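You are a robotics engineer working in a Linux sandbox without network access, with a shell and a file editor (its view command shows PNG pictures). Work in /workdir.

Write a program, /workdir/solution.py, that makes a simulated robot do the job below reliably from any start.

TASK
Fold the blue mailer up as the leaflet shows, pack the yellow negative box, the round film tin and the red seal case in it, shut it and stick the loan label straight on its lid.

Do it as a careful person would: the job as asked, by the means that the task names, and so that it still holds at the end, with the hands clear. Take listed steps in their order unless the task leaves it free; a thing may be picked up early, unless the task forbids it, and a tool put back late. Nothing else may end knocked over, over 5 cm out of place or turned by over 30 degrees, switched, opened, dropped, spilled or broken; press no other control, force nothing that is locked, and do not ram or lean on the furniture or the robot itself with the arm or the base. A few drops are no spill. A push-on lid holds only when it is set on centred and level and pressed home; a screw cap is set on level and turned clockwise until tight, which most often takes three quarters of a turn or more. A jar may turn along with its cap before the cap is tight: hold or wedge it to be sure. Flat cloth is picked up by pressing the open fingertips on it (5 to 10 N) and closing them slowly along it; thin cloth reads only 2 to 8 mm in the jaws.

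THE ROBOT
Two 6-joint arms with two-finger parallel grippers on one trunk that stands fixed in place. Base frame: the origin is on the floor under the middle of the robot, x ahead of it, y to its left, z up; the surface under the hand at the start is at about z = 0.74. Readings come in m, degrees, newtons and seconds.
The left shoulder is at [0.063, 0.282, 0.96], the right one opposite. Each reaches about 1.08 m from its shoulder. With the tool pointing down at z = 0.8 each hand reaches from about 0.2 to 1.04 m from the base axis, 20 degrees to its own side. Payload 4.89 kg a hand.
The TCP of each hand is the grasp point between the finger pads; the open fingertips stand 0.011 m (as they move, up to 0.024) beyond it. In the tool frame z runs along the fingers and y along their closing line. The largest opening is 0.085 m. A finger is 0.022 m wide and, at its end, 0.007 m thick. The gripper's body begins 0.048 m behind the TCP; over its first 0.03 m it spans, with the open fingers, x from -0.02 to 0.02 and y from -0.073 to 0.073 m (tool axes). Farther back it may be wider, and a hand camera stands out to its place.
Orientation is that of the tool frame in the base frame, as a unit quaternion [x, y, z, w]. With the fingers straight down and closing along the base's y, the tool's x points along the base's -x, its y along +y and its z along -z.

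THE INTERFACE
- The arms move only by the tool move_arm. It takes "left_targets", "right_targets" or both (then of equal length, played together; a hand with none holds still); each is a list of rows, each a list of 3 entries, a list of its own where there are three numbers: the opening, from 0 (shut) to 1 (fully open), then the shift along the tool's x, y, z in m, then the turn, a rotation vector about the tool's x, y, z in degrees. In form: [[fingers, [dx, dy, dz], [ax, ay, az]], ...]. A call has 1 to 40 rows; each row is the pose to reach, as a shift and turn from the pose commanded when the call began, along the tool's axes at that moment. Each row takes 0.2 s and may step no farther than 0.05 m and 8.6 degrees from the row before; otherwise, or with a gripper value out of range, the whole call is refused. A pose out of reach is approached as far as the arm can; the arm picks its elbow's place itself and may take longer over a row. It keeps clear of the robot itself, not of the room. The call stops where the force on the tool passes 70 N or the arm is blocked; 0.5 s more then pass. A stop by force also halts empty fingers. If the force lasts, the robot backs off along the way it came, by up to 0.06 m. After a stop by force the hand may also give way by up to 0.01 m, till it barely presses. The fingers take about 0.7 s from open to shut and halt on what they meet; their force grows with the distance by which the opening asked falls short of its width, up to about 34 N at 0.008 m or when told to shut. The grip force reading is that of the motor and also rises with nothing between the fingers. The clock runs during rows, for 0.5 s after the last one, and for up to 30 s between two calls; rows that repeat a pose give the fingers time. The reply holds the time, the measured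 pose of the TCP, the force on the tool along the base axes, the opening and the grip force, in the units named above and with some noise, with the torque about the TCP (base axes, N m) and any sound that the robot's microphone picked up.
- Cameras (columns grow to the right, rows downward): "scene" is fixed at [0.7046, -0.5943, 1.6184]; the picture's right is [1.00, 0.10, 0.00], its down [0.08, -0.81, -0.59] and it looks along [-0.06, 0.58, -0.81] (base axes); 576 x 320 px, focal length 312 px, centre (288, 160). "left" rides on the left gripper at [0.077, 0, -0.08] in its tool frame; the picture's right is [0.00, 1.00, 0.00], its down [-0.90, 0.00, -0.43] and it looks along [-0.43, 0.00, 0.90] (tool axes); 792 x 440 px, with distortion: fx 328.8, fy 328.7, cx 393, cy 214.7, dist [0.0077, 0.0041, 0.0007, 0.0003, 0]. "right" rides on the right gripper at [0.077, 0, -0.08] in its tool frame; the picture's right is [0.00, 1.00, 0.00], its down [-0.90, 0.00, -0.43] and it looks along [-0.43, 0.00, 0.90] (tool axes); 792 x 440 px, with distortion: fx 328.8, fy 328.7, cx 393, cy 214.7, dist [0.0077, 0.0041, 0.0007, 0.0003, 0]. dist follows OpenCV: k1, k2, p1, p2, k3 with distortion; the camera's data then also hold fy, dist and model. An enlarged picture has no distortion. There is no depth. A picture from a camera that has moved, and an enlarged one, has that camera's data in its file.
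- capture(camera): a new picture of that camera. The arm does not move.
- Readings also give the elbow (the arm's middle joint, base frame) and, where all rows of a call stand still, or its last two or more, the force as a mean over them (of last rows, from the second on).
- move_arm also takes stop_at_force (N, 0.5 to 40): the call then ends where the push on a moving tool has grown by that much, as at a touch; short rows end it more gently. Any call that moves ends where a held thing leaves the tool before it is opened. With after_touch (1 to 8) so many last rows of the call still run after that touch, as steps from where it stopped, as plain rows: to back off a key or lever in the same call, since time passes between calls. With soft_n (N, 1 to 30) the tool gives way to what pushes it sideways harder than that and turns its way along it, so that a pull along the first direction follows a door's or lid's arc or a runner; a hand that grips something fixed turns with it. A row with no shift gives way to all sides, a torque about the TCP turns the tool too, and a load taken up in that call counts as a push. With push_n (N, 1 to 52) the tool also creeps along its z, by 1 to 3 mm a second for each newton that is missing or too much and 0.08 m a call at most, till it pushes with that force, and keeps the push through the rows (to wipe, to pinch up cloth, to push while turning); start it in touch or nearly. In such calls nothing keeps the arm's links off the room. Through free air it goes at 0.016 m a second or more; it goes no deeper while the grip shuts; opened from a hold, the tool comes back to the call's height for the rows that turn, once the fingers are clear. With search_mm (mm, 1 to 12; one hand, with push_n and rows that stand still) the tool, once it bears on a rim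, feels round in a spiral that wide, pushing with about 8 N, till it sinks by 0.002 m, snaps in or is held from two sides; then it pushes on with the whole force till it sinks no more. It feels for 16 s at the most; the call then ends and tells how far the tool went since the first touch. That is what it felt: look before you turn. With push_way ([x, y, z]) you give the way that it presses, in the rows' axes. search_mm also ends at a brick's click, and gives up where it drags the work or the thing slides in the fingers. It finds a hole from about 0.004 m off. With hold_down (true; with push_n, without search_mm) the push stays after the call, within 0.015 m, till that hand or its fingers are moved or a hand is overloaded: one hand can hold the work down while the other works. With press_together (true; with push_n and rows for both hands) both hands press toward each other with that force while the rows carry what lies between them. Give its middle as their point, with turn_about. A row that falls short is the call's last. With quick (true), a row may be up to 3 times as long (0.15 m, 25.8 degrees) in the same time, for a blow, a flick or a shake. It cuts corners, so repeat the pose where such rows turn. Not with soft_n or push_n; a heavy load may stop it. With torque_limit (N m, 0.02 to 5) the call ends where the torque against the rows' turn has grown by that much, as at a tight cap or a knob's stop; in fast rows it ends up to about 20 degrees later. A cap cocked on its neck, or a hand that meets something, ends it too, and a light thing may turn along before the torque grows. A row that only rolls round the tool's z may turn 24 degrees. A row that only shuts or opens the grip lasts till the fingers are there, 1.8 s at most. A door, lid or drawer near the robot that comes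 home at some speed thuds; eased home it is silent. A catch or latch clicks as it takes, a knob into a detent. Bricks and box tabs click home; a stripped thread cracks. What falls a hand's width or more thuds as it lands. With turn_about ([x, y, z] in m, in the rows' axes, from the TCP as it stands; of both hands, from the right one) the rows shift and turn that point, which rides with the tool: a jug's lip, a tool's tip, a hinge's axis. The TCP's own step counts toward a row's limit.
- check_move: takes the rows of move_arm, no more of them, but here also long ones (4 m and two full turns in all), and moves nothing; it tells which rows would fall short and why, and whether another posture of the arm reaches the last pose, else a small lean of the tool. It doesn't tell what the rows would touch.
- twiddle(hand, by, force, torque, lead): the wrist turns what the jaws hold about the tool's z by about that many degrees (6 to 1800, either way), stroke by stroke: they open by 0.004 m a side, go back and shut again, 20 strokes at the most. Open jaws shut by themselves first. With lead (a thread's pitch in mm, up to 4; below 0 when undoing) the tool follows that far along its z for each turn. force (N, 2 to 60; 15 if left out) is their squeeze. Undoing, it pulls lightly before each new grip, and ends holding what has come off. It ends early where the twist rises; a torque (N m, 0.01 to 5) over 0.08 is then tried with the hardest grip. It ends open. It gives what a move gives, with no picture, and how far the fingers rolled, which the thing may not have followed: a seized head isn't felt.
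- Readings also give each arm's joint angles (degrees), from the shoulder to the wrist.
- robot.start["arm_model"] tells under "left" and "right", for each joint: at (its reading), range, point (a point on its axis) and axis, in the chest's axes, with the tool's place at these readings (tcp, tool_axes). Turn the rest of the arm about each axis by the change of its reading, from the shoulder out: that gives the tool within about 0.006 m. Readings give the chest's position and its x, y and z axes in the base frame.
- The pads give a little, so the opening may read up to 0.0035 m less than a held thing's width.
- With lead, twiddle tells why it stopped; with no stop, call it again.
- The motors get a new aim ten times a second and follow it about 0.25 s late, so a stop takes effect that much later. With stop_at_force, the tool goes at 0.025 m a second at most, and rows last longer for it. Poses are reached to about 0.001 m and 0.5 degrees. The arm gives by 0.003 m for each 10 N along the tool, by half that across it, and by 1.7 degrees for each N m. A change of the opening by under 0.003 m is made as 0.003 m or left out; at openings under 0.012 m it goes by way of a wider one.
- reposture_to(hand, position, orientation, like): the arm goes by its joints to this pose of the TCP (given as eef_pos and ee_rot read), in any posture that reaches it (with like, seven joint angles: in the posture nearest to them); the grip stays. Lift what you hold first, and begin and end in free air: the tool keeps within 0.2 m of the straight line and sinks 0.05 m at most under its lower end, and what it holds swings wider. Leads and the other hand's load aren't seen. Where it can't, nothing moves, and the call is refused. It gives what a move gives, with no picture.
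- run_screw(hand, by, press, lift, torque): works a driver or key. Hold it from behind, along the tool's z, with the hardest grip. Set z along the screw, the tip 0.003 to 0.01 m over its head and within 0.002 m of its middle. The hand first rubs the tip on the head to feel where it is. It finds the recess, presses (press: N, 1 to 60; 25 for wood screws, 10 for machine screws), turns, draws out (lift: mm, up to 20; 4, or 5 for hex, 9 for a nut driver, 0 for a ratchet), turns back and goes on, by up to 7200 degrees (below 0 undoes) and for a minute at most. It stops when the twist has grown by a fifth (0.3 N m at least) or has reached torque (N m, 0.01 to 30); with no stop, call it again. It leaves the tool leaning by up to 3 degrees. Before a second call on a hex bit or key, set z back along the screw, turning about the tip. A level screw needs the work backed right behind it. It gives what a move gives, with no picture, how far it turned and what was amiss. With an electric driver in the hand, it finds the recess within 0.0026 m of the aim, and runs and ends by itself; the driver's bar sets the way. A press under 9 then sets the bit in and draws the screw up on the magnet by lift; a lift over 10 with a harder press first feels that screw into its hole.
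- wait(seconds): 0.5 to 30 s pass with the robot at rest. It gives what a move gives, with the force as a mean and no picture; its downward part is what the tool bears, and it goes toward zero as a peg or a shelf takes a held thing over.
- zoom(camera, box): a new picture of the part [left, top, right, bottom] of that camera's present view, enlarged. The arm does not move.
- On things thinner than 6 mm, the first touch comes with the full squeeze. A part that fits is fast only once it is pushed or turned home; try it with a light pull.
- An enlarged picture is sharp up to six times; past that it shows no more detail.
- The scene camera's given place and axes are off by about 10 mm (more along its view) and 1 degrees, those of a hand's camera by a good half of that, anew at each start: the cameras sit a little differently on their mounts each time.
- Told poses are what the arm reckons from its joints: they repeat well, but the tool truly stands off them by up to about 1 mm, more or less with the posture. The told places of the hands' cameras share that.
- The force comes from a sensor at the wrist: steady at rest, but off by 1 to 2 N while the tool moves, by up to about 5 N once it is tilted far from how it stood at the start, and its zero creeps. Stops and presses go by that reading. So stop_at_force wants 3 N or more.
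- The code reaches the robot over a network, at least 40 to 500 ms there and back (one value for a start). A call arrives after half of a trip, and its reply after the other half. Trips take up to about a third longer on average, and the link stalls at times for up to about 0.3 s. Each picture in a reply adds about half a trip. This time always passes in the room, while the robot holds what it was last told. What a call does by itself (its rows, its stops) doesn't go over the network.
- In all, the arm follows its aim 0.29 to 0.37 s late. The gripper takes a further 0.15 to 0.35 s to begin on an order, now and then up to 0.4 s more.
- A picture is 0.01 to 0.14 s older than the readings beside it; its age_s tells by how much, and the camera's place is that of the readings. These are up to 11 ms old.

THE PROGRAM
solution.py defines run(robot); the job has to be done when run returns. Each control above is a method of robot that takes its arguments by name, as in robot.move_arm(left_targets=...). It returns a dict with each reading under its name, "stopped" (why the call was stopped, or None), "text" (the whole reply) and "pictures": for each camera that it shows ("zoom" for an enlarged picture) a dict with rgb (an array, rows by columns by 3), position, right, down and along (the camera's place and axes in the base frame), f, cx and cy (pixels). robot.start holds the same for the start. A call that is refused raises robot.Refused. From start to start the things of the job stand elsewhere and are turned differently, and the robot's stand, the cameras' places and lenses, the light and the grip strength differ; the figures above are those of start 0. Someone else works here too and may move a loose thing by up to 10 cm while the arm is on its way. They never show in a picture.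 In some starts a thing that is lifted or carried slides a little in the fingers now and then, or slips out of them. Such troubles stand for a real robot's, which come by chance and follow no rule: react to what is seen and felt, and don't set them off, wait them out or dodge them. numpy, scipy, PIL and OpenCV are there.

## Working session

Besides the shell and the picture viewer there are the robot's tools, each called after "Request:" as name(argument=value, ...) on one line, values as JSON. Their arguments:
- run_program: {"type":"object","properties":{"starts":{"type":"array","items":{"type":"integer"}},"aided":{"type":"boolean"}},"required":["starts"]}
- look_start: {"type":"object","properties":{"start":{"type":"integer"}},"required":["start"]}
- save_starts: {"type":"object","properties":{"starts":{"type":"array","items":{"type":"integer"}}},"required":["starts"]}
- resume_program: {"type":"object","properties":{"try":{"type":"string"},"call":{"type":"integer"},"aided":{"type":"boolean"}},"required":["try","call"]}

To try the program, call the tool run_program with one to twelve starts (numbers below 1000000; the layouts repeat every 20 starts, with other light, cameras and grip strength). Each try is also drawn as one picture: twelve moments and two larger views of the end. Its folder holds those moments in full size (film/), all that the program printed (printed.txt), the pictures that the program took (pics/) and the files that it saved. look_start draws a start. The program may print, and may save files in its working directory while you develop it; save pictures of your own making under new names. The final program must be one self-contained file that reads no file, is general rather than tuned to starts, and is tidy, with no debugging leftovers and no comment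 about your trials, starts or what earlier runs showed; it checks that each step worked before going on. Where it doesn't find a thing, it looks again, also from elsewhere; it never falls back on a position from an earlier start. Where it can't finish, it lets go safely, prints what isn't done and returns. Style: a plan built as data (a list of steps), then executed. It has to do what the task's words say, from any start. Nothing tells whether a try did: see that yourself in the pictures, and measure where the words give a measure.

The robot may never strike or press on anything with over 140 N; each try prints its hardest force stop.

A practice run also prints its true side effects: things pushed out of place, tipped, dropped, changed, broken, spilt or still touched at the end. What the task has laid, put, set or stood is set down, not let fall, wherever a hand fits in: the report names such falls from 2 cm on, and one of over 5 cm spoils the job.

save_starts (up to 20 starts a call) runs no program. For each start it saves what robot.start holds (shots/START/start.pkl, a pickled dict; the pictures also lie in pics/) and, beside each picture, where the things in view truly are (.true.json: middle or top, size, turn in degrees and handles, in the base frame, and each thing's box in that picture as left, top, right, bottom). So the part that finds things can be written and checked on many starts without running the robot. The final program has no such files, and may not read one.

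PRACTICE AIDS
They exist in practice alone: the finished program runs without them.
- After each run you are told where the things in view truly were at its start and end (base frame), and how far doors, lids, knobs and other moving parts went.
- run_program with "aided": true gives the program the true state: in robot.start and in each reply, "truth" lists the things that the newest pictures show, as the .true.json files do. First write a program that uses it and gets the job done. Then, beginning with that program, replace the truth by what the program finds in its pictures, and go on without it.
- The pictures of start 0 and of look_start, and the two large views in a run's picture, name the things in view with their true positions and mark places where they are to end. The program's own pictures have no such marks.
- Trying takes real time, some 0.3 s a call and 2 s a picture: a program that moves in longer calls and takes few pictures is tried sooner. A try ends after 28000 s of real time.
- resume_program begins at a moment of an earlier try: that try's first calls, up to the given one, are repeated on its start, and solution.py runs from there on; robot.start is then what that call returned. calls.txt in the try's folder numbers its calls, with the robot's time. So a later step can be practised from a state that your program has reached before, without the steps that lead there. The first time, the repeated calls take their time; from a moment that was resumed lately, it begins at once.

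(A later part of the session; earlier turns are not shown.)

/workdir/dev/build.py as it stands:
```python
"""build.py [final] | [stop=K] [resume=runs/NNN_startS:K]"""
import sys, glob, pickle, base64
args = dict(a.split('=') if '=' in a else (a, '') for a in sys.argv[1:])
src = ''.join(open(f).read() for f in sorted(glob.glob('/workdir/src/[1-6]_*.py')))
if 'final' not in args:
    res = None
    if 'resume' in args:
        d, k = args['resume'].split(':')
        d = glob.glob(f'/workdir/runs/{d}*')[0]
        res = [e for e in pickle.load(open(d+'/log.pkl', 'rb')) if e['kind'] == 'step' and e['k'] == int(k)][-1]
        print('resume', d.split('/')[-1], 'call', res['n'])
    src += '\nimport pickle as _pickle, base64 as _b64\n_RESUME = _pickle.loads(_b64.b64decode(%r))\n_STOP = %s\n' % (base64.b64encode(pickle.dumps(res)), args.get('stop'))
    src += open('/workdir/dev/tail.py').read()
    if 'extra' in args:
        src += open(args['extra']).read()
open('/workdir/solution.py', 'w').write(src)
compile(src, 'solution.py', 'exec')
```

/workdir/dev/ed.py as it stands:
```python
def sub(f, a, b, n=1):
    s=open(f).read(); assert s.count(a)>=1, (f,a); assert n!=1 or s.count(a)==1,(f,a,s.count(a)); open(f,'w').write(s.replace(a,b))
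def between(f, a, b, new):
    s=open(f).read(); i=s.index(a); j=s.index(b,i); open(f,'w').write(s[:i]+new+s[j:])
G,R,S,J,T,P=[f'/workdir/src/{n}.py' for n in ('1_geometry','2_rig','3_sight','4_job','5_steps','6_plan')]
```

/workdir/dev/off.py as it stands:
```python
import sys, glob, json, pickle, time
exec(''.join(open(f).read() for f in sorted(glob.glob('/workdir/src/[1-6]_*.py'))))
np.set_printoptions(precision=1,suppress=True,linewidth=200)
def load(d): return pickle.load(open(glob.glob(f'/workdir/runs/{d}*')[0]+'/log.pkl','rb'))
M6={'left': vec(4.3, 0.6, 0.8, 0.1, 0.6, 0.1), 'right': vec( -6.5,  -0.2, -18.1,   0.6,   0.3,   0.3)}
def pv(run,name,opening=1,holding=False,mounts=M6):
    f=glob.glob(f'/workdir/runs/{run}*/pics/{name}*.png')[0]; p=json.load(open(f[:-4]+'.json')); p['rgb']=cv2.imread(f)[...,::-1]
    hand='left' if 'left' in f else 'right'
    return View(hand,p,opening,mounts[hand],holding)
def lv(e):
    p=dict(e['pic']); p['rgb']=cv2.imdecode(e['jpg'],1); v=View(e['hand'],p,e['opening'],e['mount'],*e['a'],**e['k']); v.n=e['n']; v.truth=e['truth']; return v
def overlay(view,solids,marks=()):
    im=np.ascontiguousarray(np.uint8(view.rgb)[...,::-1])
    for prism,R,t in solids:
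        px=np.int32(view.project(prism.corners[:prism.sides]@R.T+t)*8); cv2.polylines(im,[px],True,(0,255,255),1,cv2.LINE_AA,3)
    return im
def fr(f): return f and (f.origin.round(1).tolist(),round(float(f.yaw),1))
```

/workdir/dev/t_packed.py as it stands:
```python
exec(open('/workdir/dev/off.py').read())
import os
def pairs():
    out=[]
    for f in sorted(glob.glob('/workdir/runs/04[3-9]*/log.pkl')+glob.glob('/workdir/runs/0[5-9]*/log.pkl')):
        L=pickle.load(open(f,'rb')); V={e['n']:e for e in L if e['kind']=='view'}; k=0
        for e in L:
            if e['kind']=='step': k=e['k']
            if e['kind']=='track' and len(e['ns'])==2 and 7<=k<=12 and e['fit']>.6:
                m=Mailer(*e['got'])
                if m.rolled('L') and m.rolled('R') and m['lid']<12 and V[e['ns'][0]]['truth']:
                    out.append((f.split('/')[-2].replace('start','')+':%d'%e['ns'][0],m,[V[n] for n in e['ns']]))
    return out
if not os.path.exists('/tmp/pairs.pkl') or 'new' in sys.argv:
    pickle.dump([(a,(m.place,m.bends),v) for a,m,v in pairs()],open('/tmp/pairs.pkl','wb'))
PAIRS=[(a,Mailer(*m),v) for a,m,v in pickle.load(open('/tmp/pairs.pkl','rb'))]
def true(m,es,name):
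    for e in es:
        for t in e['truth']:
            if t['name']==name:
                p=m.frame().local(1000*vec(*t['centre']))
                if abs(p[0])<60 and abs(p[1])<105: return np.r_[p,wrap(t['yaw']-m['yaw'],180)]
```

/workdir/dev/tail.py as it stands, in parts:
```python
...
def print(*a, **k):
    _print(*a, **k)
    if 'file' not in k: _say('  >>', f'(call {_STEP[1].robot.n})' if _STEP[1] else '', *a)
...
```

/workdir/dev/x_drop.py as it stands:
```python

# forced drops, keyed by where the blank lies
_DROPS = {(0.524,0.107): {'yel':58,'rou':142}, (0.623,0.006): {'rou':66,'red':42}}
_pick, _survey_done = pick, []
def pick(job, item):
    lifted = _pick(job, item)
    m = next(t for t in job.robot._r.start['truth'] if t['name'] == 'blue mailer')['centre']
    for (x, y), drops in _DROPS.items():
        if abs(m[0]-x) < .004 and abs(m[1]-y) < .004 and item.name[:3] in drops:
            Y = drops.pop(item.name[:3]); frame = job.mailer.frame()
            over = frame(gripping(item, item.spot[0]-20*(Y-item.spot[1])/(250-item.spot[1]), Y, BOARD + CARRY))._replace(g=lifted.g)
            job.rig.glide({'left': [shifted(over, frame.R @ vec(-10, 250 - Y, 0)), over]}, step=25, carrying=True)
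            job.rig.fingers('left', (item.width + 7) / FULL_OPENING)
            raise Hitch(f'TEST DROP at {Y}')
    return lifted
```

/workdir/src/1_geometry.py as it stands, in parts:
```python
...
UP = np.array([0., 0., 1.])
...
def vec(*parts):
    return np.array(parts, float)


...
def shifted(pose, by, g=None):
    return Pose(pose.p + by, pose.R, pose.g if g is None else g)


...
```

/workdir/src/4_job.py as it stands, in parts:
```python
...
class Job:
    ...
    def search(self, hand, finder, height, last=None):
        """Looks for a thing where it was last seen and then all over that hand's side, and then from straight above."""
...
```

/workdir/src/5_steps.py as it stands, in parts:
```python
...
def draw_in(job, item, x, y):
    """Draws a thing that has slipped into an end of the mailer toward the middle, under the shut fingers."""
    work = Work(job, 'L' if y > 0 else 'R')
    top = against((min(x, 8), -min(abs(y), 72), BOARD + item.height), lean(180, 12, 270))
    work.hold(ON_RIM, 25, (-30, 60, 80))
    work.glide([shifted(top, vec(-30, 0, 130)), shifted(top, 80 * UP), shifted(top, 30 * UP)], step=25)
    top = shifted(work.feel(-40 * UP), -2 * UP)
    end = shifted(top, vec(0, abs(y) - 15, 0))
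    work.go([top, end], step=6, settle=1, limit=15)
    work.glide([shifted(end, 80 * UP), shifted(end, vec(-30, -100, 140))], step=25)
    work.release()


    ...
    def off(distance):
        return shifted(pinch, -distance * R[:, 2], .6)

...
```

```bash
cd /workdir; python3 - <<'EOF'
exec(open('/workdir/dev/ed.py').read())
sub(T, "[shifted(top, vec(-30, 0, 130)), shifted(top, 80 * UP), shifted(top, 30 * UP)]", "[shifted(top, vec(-45, 0, 130)), shifted(top, 30 * UP)]")
sub(T, "[shifted(end, 80 * UP), shifted(end, vec(-30, -100, 140))]", "[shifted(end, vec(-25, 0, 80)), shifted(end, vec(-45, -100, 140))]")
EOF
python3 /tmp/v.py; python3 dev/build.py extra=dev/x_drop.py; timeout 400 python3 dev/dry.py 14 11 18 10 2>&1 | cut -c1-330
```

```text
yellow negative box 0 58 {} 59 28
yellow negative box -5 77 {} 54 29
round film tin 23 66 {'lid': 6} 58 28
red seal case -10 42 {} 60 27
red seal case -10 -50 {} 58 27
14 time 909 1:[ 545. -110.    0.] 7:[577. -75.   0.]
   17 peel:1441 r joint3 0; 17 peel:1441 r jump -28; 17 peel:1442 r joint3 0
11 time 938 1:[521.  20. -12.] 3:[553.  80.  -8.] 6:[553.  60.  -8.] 17:[591.  60.   0.]
   17 peel:1441 r jump -26
18 time 894 1:[524. 107.  13.] 17:[591. 105.   0.]
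   
10 time 900 1:[623.   6.  -6.] 3:[633.  60.   8.] 6:[609.  40.   0.]
   1 pry:982 r spare 20; 1 pry:989 r spare 20; 1 fold_back:1040 r spare 19
```

Request:
run_program(starts=[334,331,338,330], aided=true)

```text
start 334: the program ran to its end; ended at 1202 s after 445 calls; force stops 0; side effects: none; picture: runs/056_start334/film.png
truly, at the start (base frame, m): blue mailer middle [0.561, -0.051, 0.741], turned -138.0 degrees; yellow negative box middle [0.62, 0.245, 0.753], turned -90.0 degrees; blue mailer inside top [0.564, -0.054, 0.743], turned -138.0 degrees; round film tin middle [0.539, 0.245, 0.753], turned -90.0 degrees; red seal case middle [0.458, 0.245, 0.753], turned -90.0 degrees; loan label middle [0.555, -0.467, 0.815], turned -84.0 degrees; blue mailer right lid wing middle [0.597, -0.269, 0.741], turned to 0.0 degrees (shut 90.0, open 0.0); blue mailer right back ear middle [0.525, -0.208, 0.741], turned to 0.0 degrees (shut 90.0, open 0.0); pine loan tray middle [0.54, 0.245, 0.745], turned -90.0 degrees; blue mailer lid middle [0.685, -0.187, 0.741], turned to 0.0 degrees (shut 90.0, open 0.0); blue mailer back wall middle [0.624, -0.12, 0.741], turned to -0.0 degrees (shut 90.0, open 0.0); small yellow t-shirt middle [0.799, 0.403, 0.783], its own corners (two of the hem, then the upper outer ends) [[0.736, 0.415, 0.747], [0.815, 0.427, 0.747], [0.822, 0.335, 0.766], [0.743, 0.46, 0.746]], the middle of its top edge [0.89, 0.349, 0.746], 15% lying open; label feeder middle [0.592, -0.463, 0.777], turned -84.0 degrees; small linen hamper middle [0.795, 0.402, 0.785], turned -90.0 degrees; blue mailer right outer wall middle [0.457, -0.145, 0.741], turned to 0.0 degrees (shut 90.0, open 0.0); blue mailer tuck flap middle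 [0.744, -0.252, 0.741], turned to -0.0 degrees (shut 90.0, open 0.0)
truly, at the end (base frame, m): loan label middle [0.587, -0.097, 0.804], turned -90.0 degrees; blue mailer left wall top middle [0.582, 0.028, 0.805], turned to 79.3 degrees (shut 90.0, open 0.0); blue mailer right wall top middle [0.584, -0.183, 0.805], turned to 83.3 degrees (shut 90.0, open 0.0); blue mailer left lid wing middle [0.582, 0.019, 0.779], turned to 90.9 degrees (shut 90.0, open 0.0); blue mailer right lid wing middle [0.585, -0.174, 0.779], turned to 91.3 degrees (shut 90.0, open 0.0); blue mailer left outer wall middle [0.582, 0.031, 0.773], turned to 89.7 degrees (shut 90.0, open 0.0); blue mailer left inner wall middle [0.582, 0.024, 0.775], turned to 99.9 degrees (shut 90.0, open 0.0); blue mailer right outer wall middle [0.584, -0.186, 0.773], turned to 89.6 degrees (shut 90.0, open 0.0); blue mailer right inner wall middle [0.584, -0.179, 0.774], turned to 96.0 degrees (shut 90.0, open 0.0); blue mailer lid middle [0.584, -0.078, 0.802], turned to 91.5 degrees (shut 90.0, open 0.0); blue mailer front wall middle [0.521, -0.078, 0.773], turned to 89.4 degrees (shut 90.0, open 0.0); blue mailer tuck flap middle [0.524, -0.078, 0.772], turned to 88.1 degrees (shut 90.0, open 0.0); blue mailer back wall middle [0.644, -0.077, 0.773], turned to 90.7 degrees (shut 90.0, open 0.0); pine loan tray middle [0.541, 0.245, 0.745], turned -90.0 degrees; label feeder middle [0.592, -0.463, 0.777], turned -84.0 degrees
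truly, parts that move: blue mailer right lid wing turns from 90 (shut) to 0 (open) degrees: 0 at the start, 0 to 172 on the way, 91.3 at the end; blue mailer right back ear turns from 90 (shut) to 0 (open) degrees: 0 at the start, -60.2 to 169.2 on the way, 89.6 at the end; blue mailer lid turns from 90 (shut) to 0 (open) degrees: 0 at the start, -41.5 to 91.5 on the way, 91.5 at the end; blue mailer back wall turns from 90 (shut) to 0 (open) degrees: -0 at the start, -0 to 155.4 on the way, 90.7 at the end; blue mailer right outer wall turns from 90 (shut) to 0 (open) degrees: 0 at the start, 0 to 90.4 on the way, 89.6 at the end; blue mailer tuck flap turns from 90 (shut) to 0 (open) degrees: -0 at the start, -0 to 109.7 on the way, 88.1 at the end; blue mailer left front ear turns from 90 (shut) to 0 (open) degrees: -0 at the start, -67.4 to 172 on the way, 89.6 at the end; blue mailer left inner wall turns from 90 (shut) to 0 (open) degrees: 0 at the start, 0 to 140 on the way, 99.9 at the end
Hitch in "fold the back wall up": the edge has slipped off the finger
Hitch in "pack the round film tin": the round film tin is not gripped right
All done.

start 331: the program ran to its end; ended at 1047 s after 447 calls; force stops 0; side effects: none; picture: runs/056_start331/film.png
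truly, at the start (base frame, m): blue mailer middle [0.552, 0.132, 0.741], turned -122.0 degrees; yellow negative box middle [0.502, 0.542, 0.753], turned 11.0 degrees; blue mailer inside top [0.555, 0.13, 0.743], turned -122.0 degrees; round film tin middle [0.516, 0.462, 0.753], turned 11.0 degrees; red seal case middle [0.531, 0.382, 0.753], turned 11.0 degrees; loan label middle [0.592, -0.265, 0.815], turned -97.0 degrees; pine loan tray middle [0.516, 0.463, 0.745], turned 11.0 degrees; blue mailer right back ear middle [0.559, -0.029, 0.741], turned to 0.0 degrees (shut 90.0, open 0.0); blue mailer right lid wing middle [0.645, -0.068, 0.741], turned to 0.0 degrees (shut 90.0, open 0.0); blue mailer right outer wall middle [0.478, 0.013, 0.741], turned to 0.0 degrees (shut 90.0, open 0.0); blue mailer right wall top middle [0.459, -0.017, 0.741], turned to 0.0 degrees (shut 90.0, open 0.0); blue mailer right inner wall middle [0.441, -0.046, 0.741], turned to 0.0 degrees (shut 90.0, open 0.0); blue mailer back wall middle [0.631, 0.083, 0.741], turned to 0.0 degrees (shut 90.0, open 0.0); blue mailer lid middle [0.708, 0.034, 0.741], turned to 0.0 degrees (shut 90.0, open 0.0); blue mailer right front ear middle [0.404, 0.068, 0.741], turned to -0.0 degrees (shut 90.0, open 0.0); small yellow t-shirt middle [0.798, 0.603, 0.783], its own corners (two of the hem, then the upper outer ends) [[0.736, 0.615, 0.747], [0.815, 0.628, 0.747], [0.822, 0.535, 0.766], [0.743, 0.66, 0.746]], the middle of its top edge [0.889, 0.549, 0.746], 15% lying open
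truly, at the end (base frame, m): loan label middle [0.598, 0.048, 0.804], turned -91.0 degrees; blue mailer right wall top middle [0.593, -0.041, 0.805], turned to 85.4 degrees (shut 90.0, open 0.0); blue mailer left wall top middle [0.593, 0.169, 0.805], turned to 87.2 degrees (shut 90.0, open 0.0); blue mailer right lid wing middle [0.594, -0.033, 0.779], turned to 90.5 degrees (shut 90.0, open 0.0); blue mailer left lid wing middle [0.594, 0.161, 0.779], turned to 90.3 degrees (shut 90.0, open 0.0); blue mailer right outer wall middle [0.593, -0.045, 0.773], turned to 89.6 degrees (shut 90.0, open 0.0); blue mailer left outer wall middle [0.593, 0.172, 0.773], turned to 89.6 degrees (shut 90.0, open 0.0); blue mailer right inner wall middle [0.593, -0.038, 0.774], turned to 93.9 degrees (shut 90.0, open 0.0); blue mailer left inner wall middle [0.593, 0.165, 0.774], turned to 92.2 degrees (shut 90.0, open 0.0); blue mailer lid middle [0.594, 0.064, 0.802], turned to 91.5 degrees (shut 90.0, open 0.0); label feeder middle [0.629, -0.269, 0.777], turned -96.0 degrees; blue mailer front wall middle [0.531, 0.064, 0.773], turned to 89.4 degrees (shut 90.0, open 0.0); blue mailer tuck flap middle [0.535, 0.064, 0.772], turned to 88.1 degrees (shut 90.0, open 0.0); blue mailer back wall middle [0.654, 0.064, 0.773], turned to 90.7 degrees (shut 90.0, open 0.0); pine loan tray middle [0.516, 0.463, 0.745], turned 11.0 degrees
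truly, parts that move: blue mailer right back ear turns from 90 (shut) to 0 (open) degrees: 0 at the start, -56.2 to 167.9 on the way, 89.5 at the end; blue mailer right lid wing turns from 90 (shut) to 0 (open) degrees: 0 at the start, 0 to 172 on the way, 90.5 at the end; blue mailer right outer wall turns from 90 (shut) to 0 (open) degrees: 0 at the start, 0 to 90.5 on the way, 89.6 at the end; blue mailer right wall top turns from 90 (shut) to 0 (open) degrees: 0 at the start, -0.7 to 86.7 on the way, 85.4 at the end; blue mailer right inner wall turns from 90 (shut) to 0 (open) degrees: 0 at the start, 0 to 141 on the way, 93.9 at the end; blue mailer back wall turns from 90 (shut) to 0 (open) degrees: 0 at the start, 0 to 154.2 on the way, 90.7 at the end; blue mailer lid turns from 90 (shut) to 0 (open) degrees: 0 at the start, -41.5 to 91.5 on the way, 91.5 at the end; blue mailer right front ear turns from 90 (shut) to 0 (open) degrees: -0 at the start, -65 to 172 on the way, 89.5 at the end
All done.

start 338: the program ran to its end; ended at 1343 s after 506 calls; force stops 0; side effects: none; picture: runs/056_start338/film.png
truly, at the start (base frame, m): blue mailer middle [0.524, 0.107, 0.741], turned -77.0 degrees; yellow negative box middle [0.477, 0.47, 0.753], turned 77.0 degrees; blue mailer inside top [0.528, 0.108, 0.743], turned -77.0 degrees; round film tin middle [0.556, 0.451, 0.753], turned 77.0 degrees; red seal case middle [0.635, 0.432, 0.753], turned 77.0 degrees; loan label middle [0.574, -0.29, 0.815], turned -65.0 degrees; blue mailer right outer wall middle [0.555, -0.029, 0.741], turned to 0.0 degrees (shut 90.0, open 0.0); blue mailer right wall top middle [0.563, -0.063, 0.741], turned to 0.0 degrees (shut 90.0,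 open 0.0); blue mailer right inner wall middle [0.57, -0.096, 0.741], turned to 0.0 degrees (shut 90.0, open 0.0); blue mailer right back ear middle [0.643, -0.001, 0.741], turned to 0.0 degrees (shut 90.0, open 0.0); blue mailer right front ear middle [0.464, -0.042, 0.741], turned to -0.0 degrees (shut 90.0, open 0.0); blue mailer back wall middle [0.614, 0.128, 0.741], turned to 0.0 degrees (shut 90.0, open 0.0); blue mailer front wall middle [0.433, 0.087, 0.741], turned to 0.0 degrees (shut 90.0, open 0.0); pine loan tray middle [0.555, 0.451, 0.745], turned 77.0 degrees; blue mailer right lid wing middle [0.731, 0.031, 0.741], turned to 0.0 degrees (shut 90.0, open 0.0); label feeder middle [0.608, -0.275, 0.777], turned -65.0 degrees
truly, at the end (base frame, m): loan label middle [0.595, -0.013, 0.804], turned -90.0 degrees; blue mailer right wall top middle [0.594, -0.099, 0.805], turned to 79.6 degrees (shut 90.0, open 0.0); blue mailer left wall top middle [0.594, 0.111, 0.805], turned to 82.3 degrees (shut 90.0, open 0.0); blue mailer left lid wing middle [0.595, 0.103, 0.779], turned to 90.9 degrees (shut 90.0, open 0.0); blue mailer right lid wing middle [0.595, -0.091, 0.779], turned to 91.2 degrees (shut 90.0, open 0.0); blue mailer right outer wall middle [0.594, -0.103, 0.773], turned to 89.7 degrees (shut 90.0, open 0.0); blue mailer left outer wall middle [0.594, 0.114, 0.773], turned to 89.6 degrees (shut 90.0, open 0.0); blue mailer right inner wall middle [0.594, -0.095, 0.775], turned to 99.6 degrees (shut 90.0, open 0.0); blue mailer left inner wall middle [0.594, 0.107, 0.774], turned to 97.0 degrees (shut 90.0, open 0.0); label feeder middle [0.608, -0.275, 0.777], turned -65.0 degrees; blue mailer lid middle [0.595, 0.006, 0.802], turned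 to 91.5 degrees (shut 90.0, open 0.0); blue mailer front wall middle [0.532, 0.006, 0.773], turned to 89.4 degrees (shut 90.0, open 0.0); blue mailer tuck flap middle [0.535, 0.006, 0.772], turned to 88.1 degrees (shut 90.0, open 0.0); blue mailer back wall middle [0.655, 0.006, 0.773], turned to 90.7 degrees (shut 90.0, open 0.0); pine loan tray middle [0.555, 0.451, 0.745], turned 77.0 degrees; red patch lead middle [0.756, -0.399, 0.743]
truly, parts that move: blue mailer right outer wall turns from 90 (shut) to 0 (open) degrees: 0 at the start, 0 to 90.4 on the way, 89.7 at the end; blue mailer right wall top turns from 90 (shut) to 0 (open) degrees: 0 at the start, -0.7 to 81 on the way, 79.6 at the end; blue mailer right inner wall turns from 90 (shut) to 0 (open) degrees: 0 at the start, 0 to 140.4 on the way, 99.6 at the end; blue mailer right back ear turns from 90 (shut) to 0 (open) degrees: 0 at the start, -34.5 to 168.3 on the way, 89.6 at the end; blue mailer right front ear turns from 90 (shut) to 0 (open) degrees: -0 at the start, -64.7 to 172 on the way, 89.6 at the end; blue mailer back wall turns from 90 (shut) to 0 (open) degrees: 0 at the start, 0 to 156.2 on the way, 90.7 at the end; blue mailer front wall turns from 90 (shut) to 0 (open) degrees: 0 at the start, 0 to 157.5 on the way, 89.4 at the end; blue mailer right lid wing turns from 90 (shut) to 0 (open) degrees: 0 at the start, -1.1 to 172 on the way, 91.2 at the end
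Hitch in "fold the front wall up": the edge has slipped off the finger
Hitch in "pack the yellow negative box": TEST DROP at 58
Hitch in "pack the round film tin": TEST DROP at 142
All done.

start 330: the program ran to its end; ended at 881 s after 356 calls; force stops 0; side effects: loan negatives broken; picture: runs/056_start330/film.png
truly, at the start (base frame, m): blue mailer middle [0.623, 0.006, 0.741], turned -96.0 degrees; yellow negative box middle [0.664, 0.367, 0.753], turned 175.0 degrees; blue mailer inside top [0.627, 0.006, 0.743], turned -96.0 degrees; round film tin middle [0.671, 0.448, 0.753], turned 175.0 degrees; red seal case middle [0.678, 0.529, 0.753], turned 175.0 degrees; loan label middle [0.73, -0.295, 0.815], turned -63.0 degrees; blue mailer right outer wall middle [0.609, -0.133, 0.741], turned to 0.0 degrees (shut 90.0, open 0.0); blue mailer right wall top middle [0.606, -0.168, 0.741], turned to 0.0 degrees (shut 90.0, open 0.0); blue mailer right back ear middle [0.701, -0.134, 0.741], turned to 0.0 degrees (shut 90.0, open 0.0); blue mailer right inner wall middle [0.602, -0.202, 0.741], turned to 0.0 degrees (shut 90.0, open 0.0); blue mailer right front ear middle [0.519, -0.116, 0.741], turned to -0.0 degrees (shut 90.0, open 0.0); label feeder middle [0.763, -0.278, 0.777], turned -63.0 degrees; blue mailer back wall middle [0.715, -0.002, 0.741], turned to 0.0 degrees (shut 90.0, open 0.0); blue mailer left inner wall middle [0.643, 0.215, 0.741], turned to 0.0 degrees (shut 90.0, open 0.0); blue mailer right lid wing middle [0.796, -0.131, 0.741], turned to 0.0 degrees (shut 90.0, open 0.0); pine loan tray middle [0.671, 0.447, 0.745], turned 175.0 degrees
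truly, at the end (base frame, m): blue mailer middle [0.614, 0.052, 0.741], turned -89.0 degrees; yellow negative box middle [0.665, 0.369, 0.753], turned 175.0 degrees; blue mailer inside top [0.618, 0.052, 0.743], turned -89.0 degrees; round film tin middle [0.671, 0.448, 0.753], turned 175.0 degrees; red seal case middle [0.678, 0.529, 0.753], turned 175.0 degrees; loan label middle [0.73, -0.295, 0.815], turned -63.0 degrees; blue mailer tuck flap middle [0.663, 0.053, 0.95], turned to 25.0 degrees (shut 90.0, open 0.0); blue mailer right lid wing middle [0.677, -0.068, 0.865], turned to 0.0 degrees (shut 90.0, open 0.0); blue mailer left lid wing middle [0.674, 0.173, 0.865], turned to 0.0 degrees (shut 90.0, open 0.0); blue mailer right wall top middle [0.615, -0.053, 0.805], turned to 79.2 degrees (shut 90.0, open 0.0); blue mailer left wall top middle [0.613, 0.157, 0.805], turned to 80.0 degrees (shut 90.0, open 0.0); blue mailer lid middle [0.676, 0.053, 0.864], turned to 0.6 degrees (shut 90.0, open 0.0); blue mailer right outer wall middle [0.615, -0.057, 0.773], turned to 89.7 degrees (shut 90.0, open 0.0); blue mailer right inner wall middle [0.615, -0.049, 0.775], turned to 100.1 degrees (shut 90.0, open 0.0); blue mailer left outer wall middle [0.613, 0.16, 0.773], turned to 89.6 degrees (shut 90.0, open 0.0); blue mailer left inner wall middle [0.613, 0.153, 0.775], turned to 99.2 degrees (shut 90.0, open 0.0)
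truly, parts that move: blue mailer right outer wall turns from 90 (shut) to 0 (open) degrees: 0 at the start, 0 to 90.5 on the way, 89.7 at the end; blue mailer right wall top turns from 90 (shut) to 0 (open) degrees: 0 at the start, -0.6 to 80.3 on the way, 79.2 at the end; blue mailer right back ear turns from 90 (shut) to 0 (open) degrees: 0 at the start, -59.5 to 168.5 on the way, 89.6 at the end; blue mailer right inner wall turns from 90 (shut) to 0 (open) degrees: 0 at the start, 0 to 140.2 on the way, 100.1 at the end; blue mailer right front ear turns from 90 (shut) to 0 (open) degrees: -0 at the start, -64.5 to 172 on the way, 89.6 at the end; blue mailer back wall turns from 90 (shut) to 0 (open) degrees: 0 at the start, 0 to 155.2 on the way, 89.5 at the end; blue mailer left inner wall turns from 90 (shut) to 0 (open) degrees: 0 at the start, 0 to 139.1 on the way, 99.2 at the end; blue mailer right lid wing turns from 90 (shut) to 0 (open) degrees: 0 at the start, 0 to 0 on the way, 0 at the end
Hitch in "pack the yellow negative box": the yellow negative box is not gripped right
Hitch in "pack the yellow negative box": the yellow negative box is not gripped right
Hitch in "pack the yellow negative box": the yellow negative box is not gripped right
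Hitch in "pack the yellow negative box": the yellow negative box is not gripped right
Hitch in "pack the yellow negative box": the yellow negative box is not gripped right
Not done: pack the yellow negative box; slide the yellow negative box to its end; pack the round film tin; slide the round film tin to its end; pack the red seal case; fold the right wing in; fold the left wing in; fold the flap in; shut the lid; lay the label on the lid; press the label on
```

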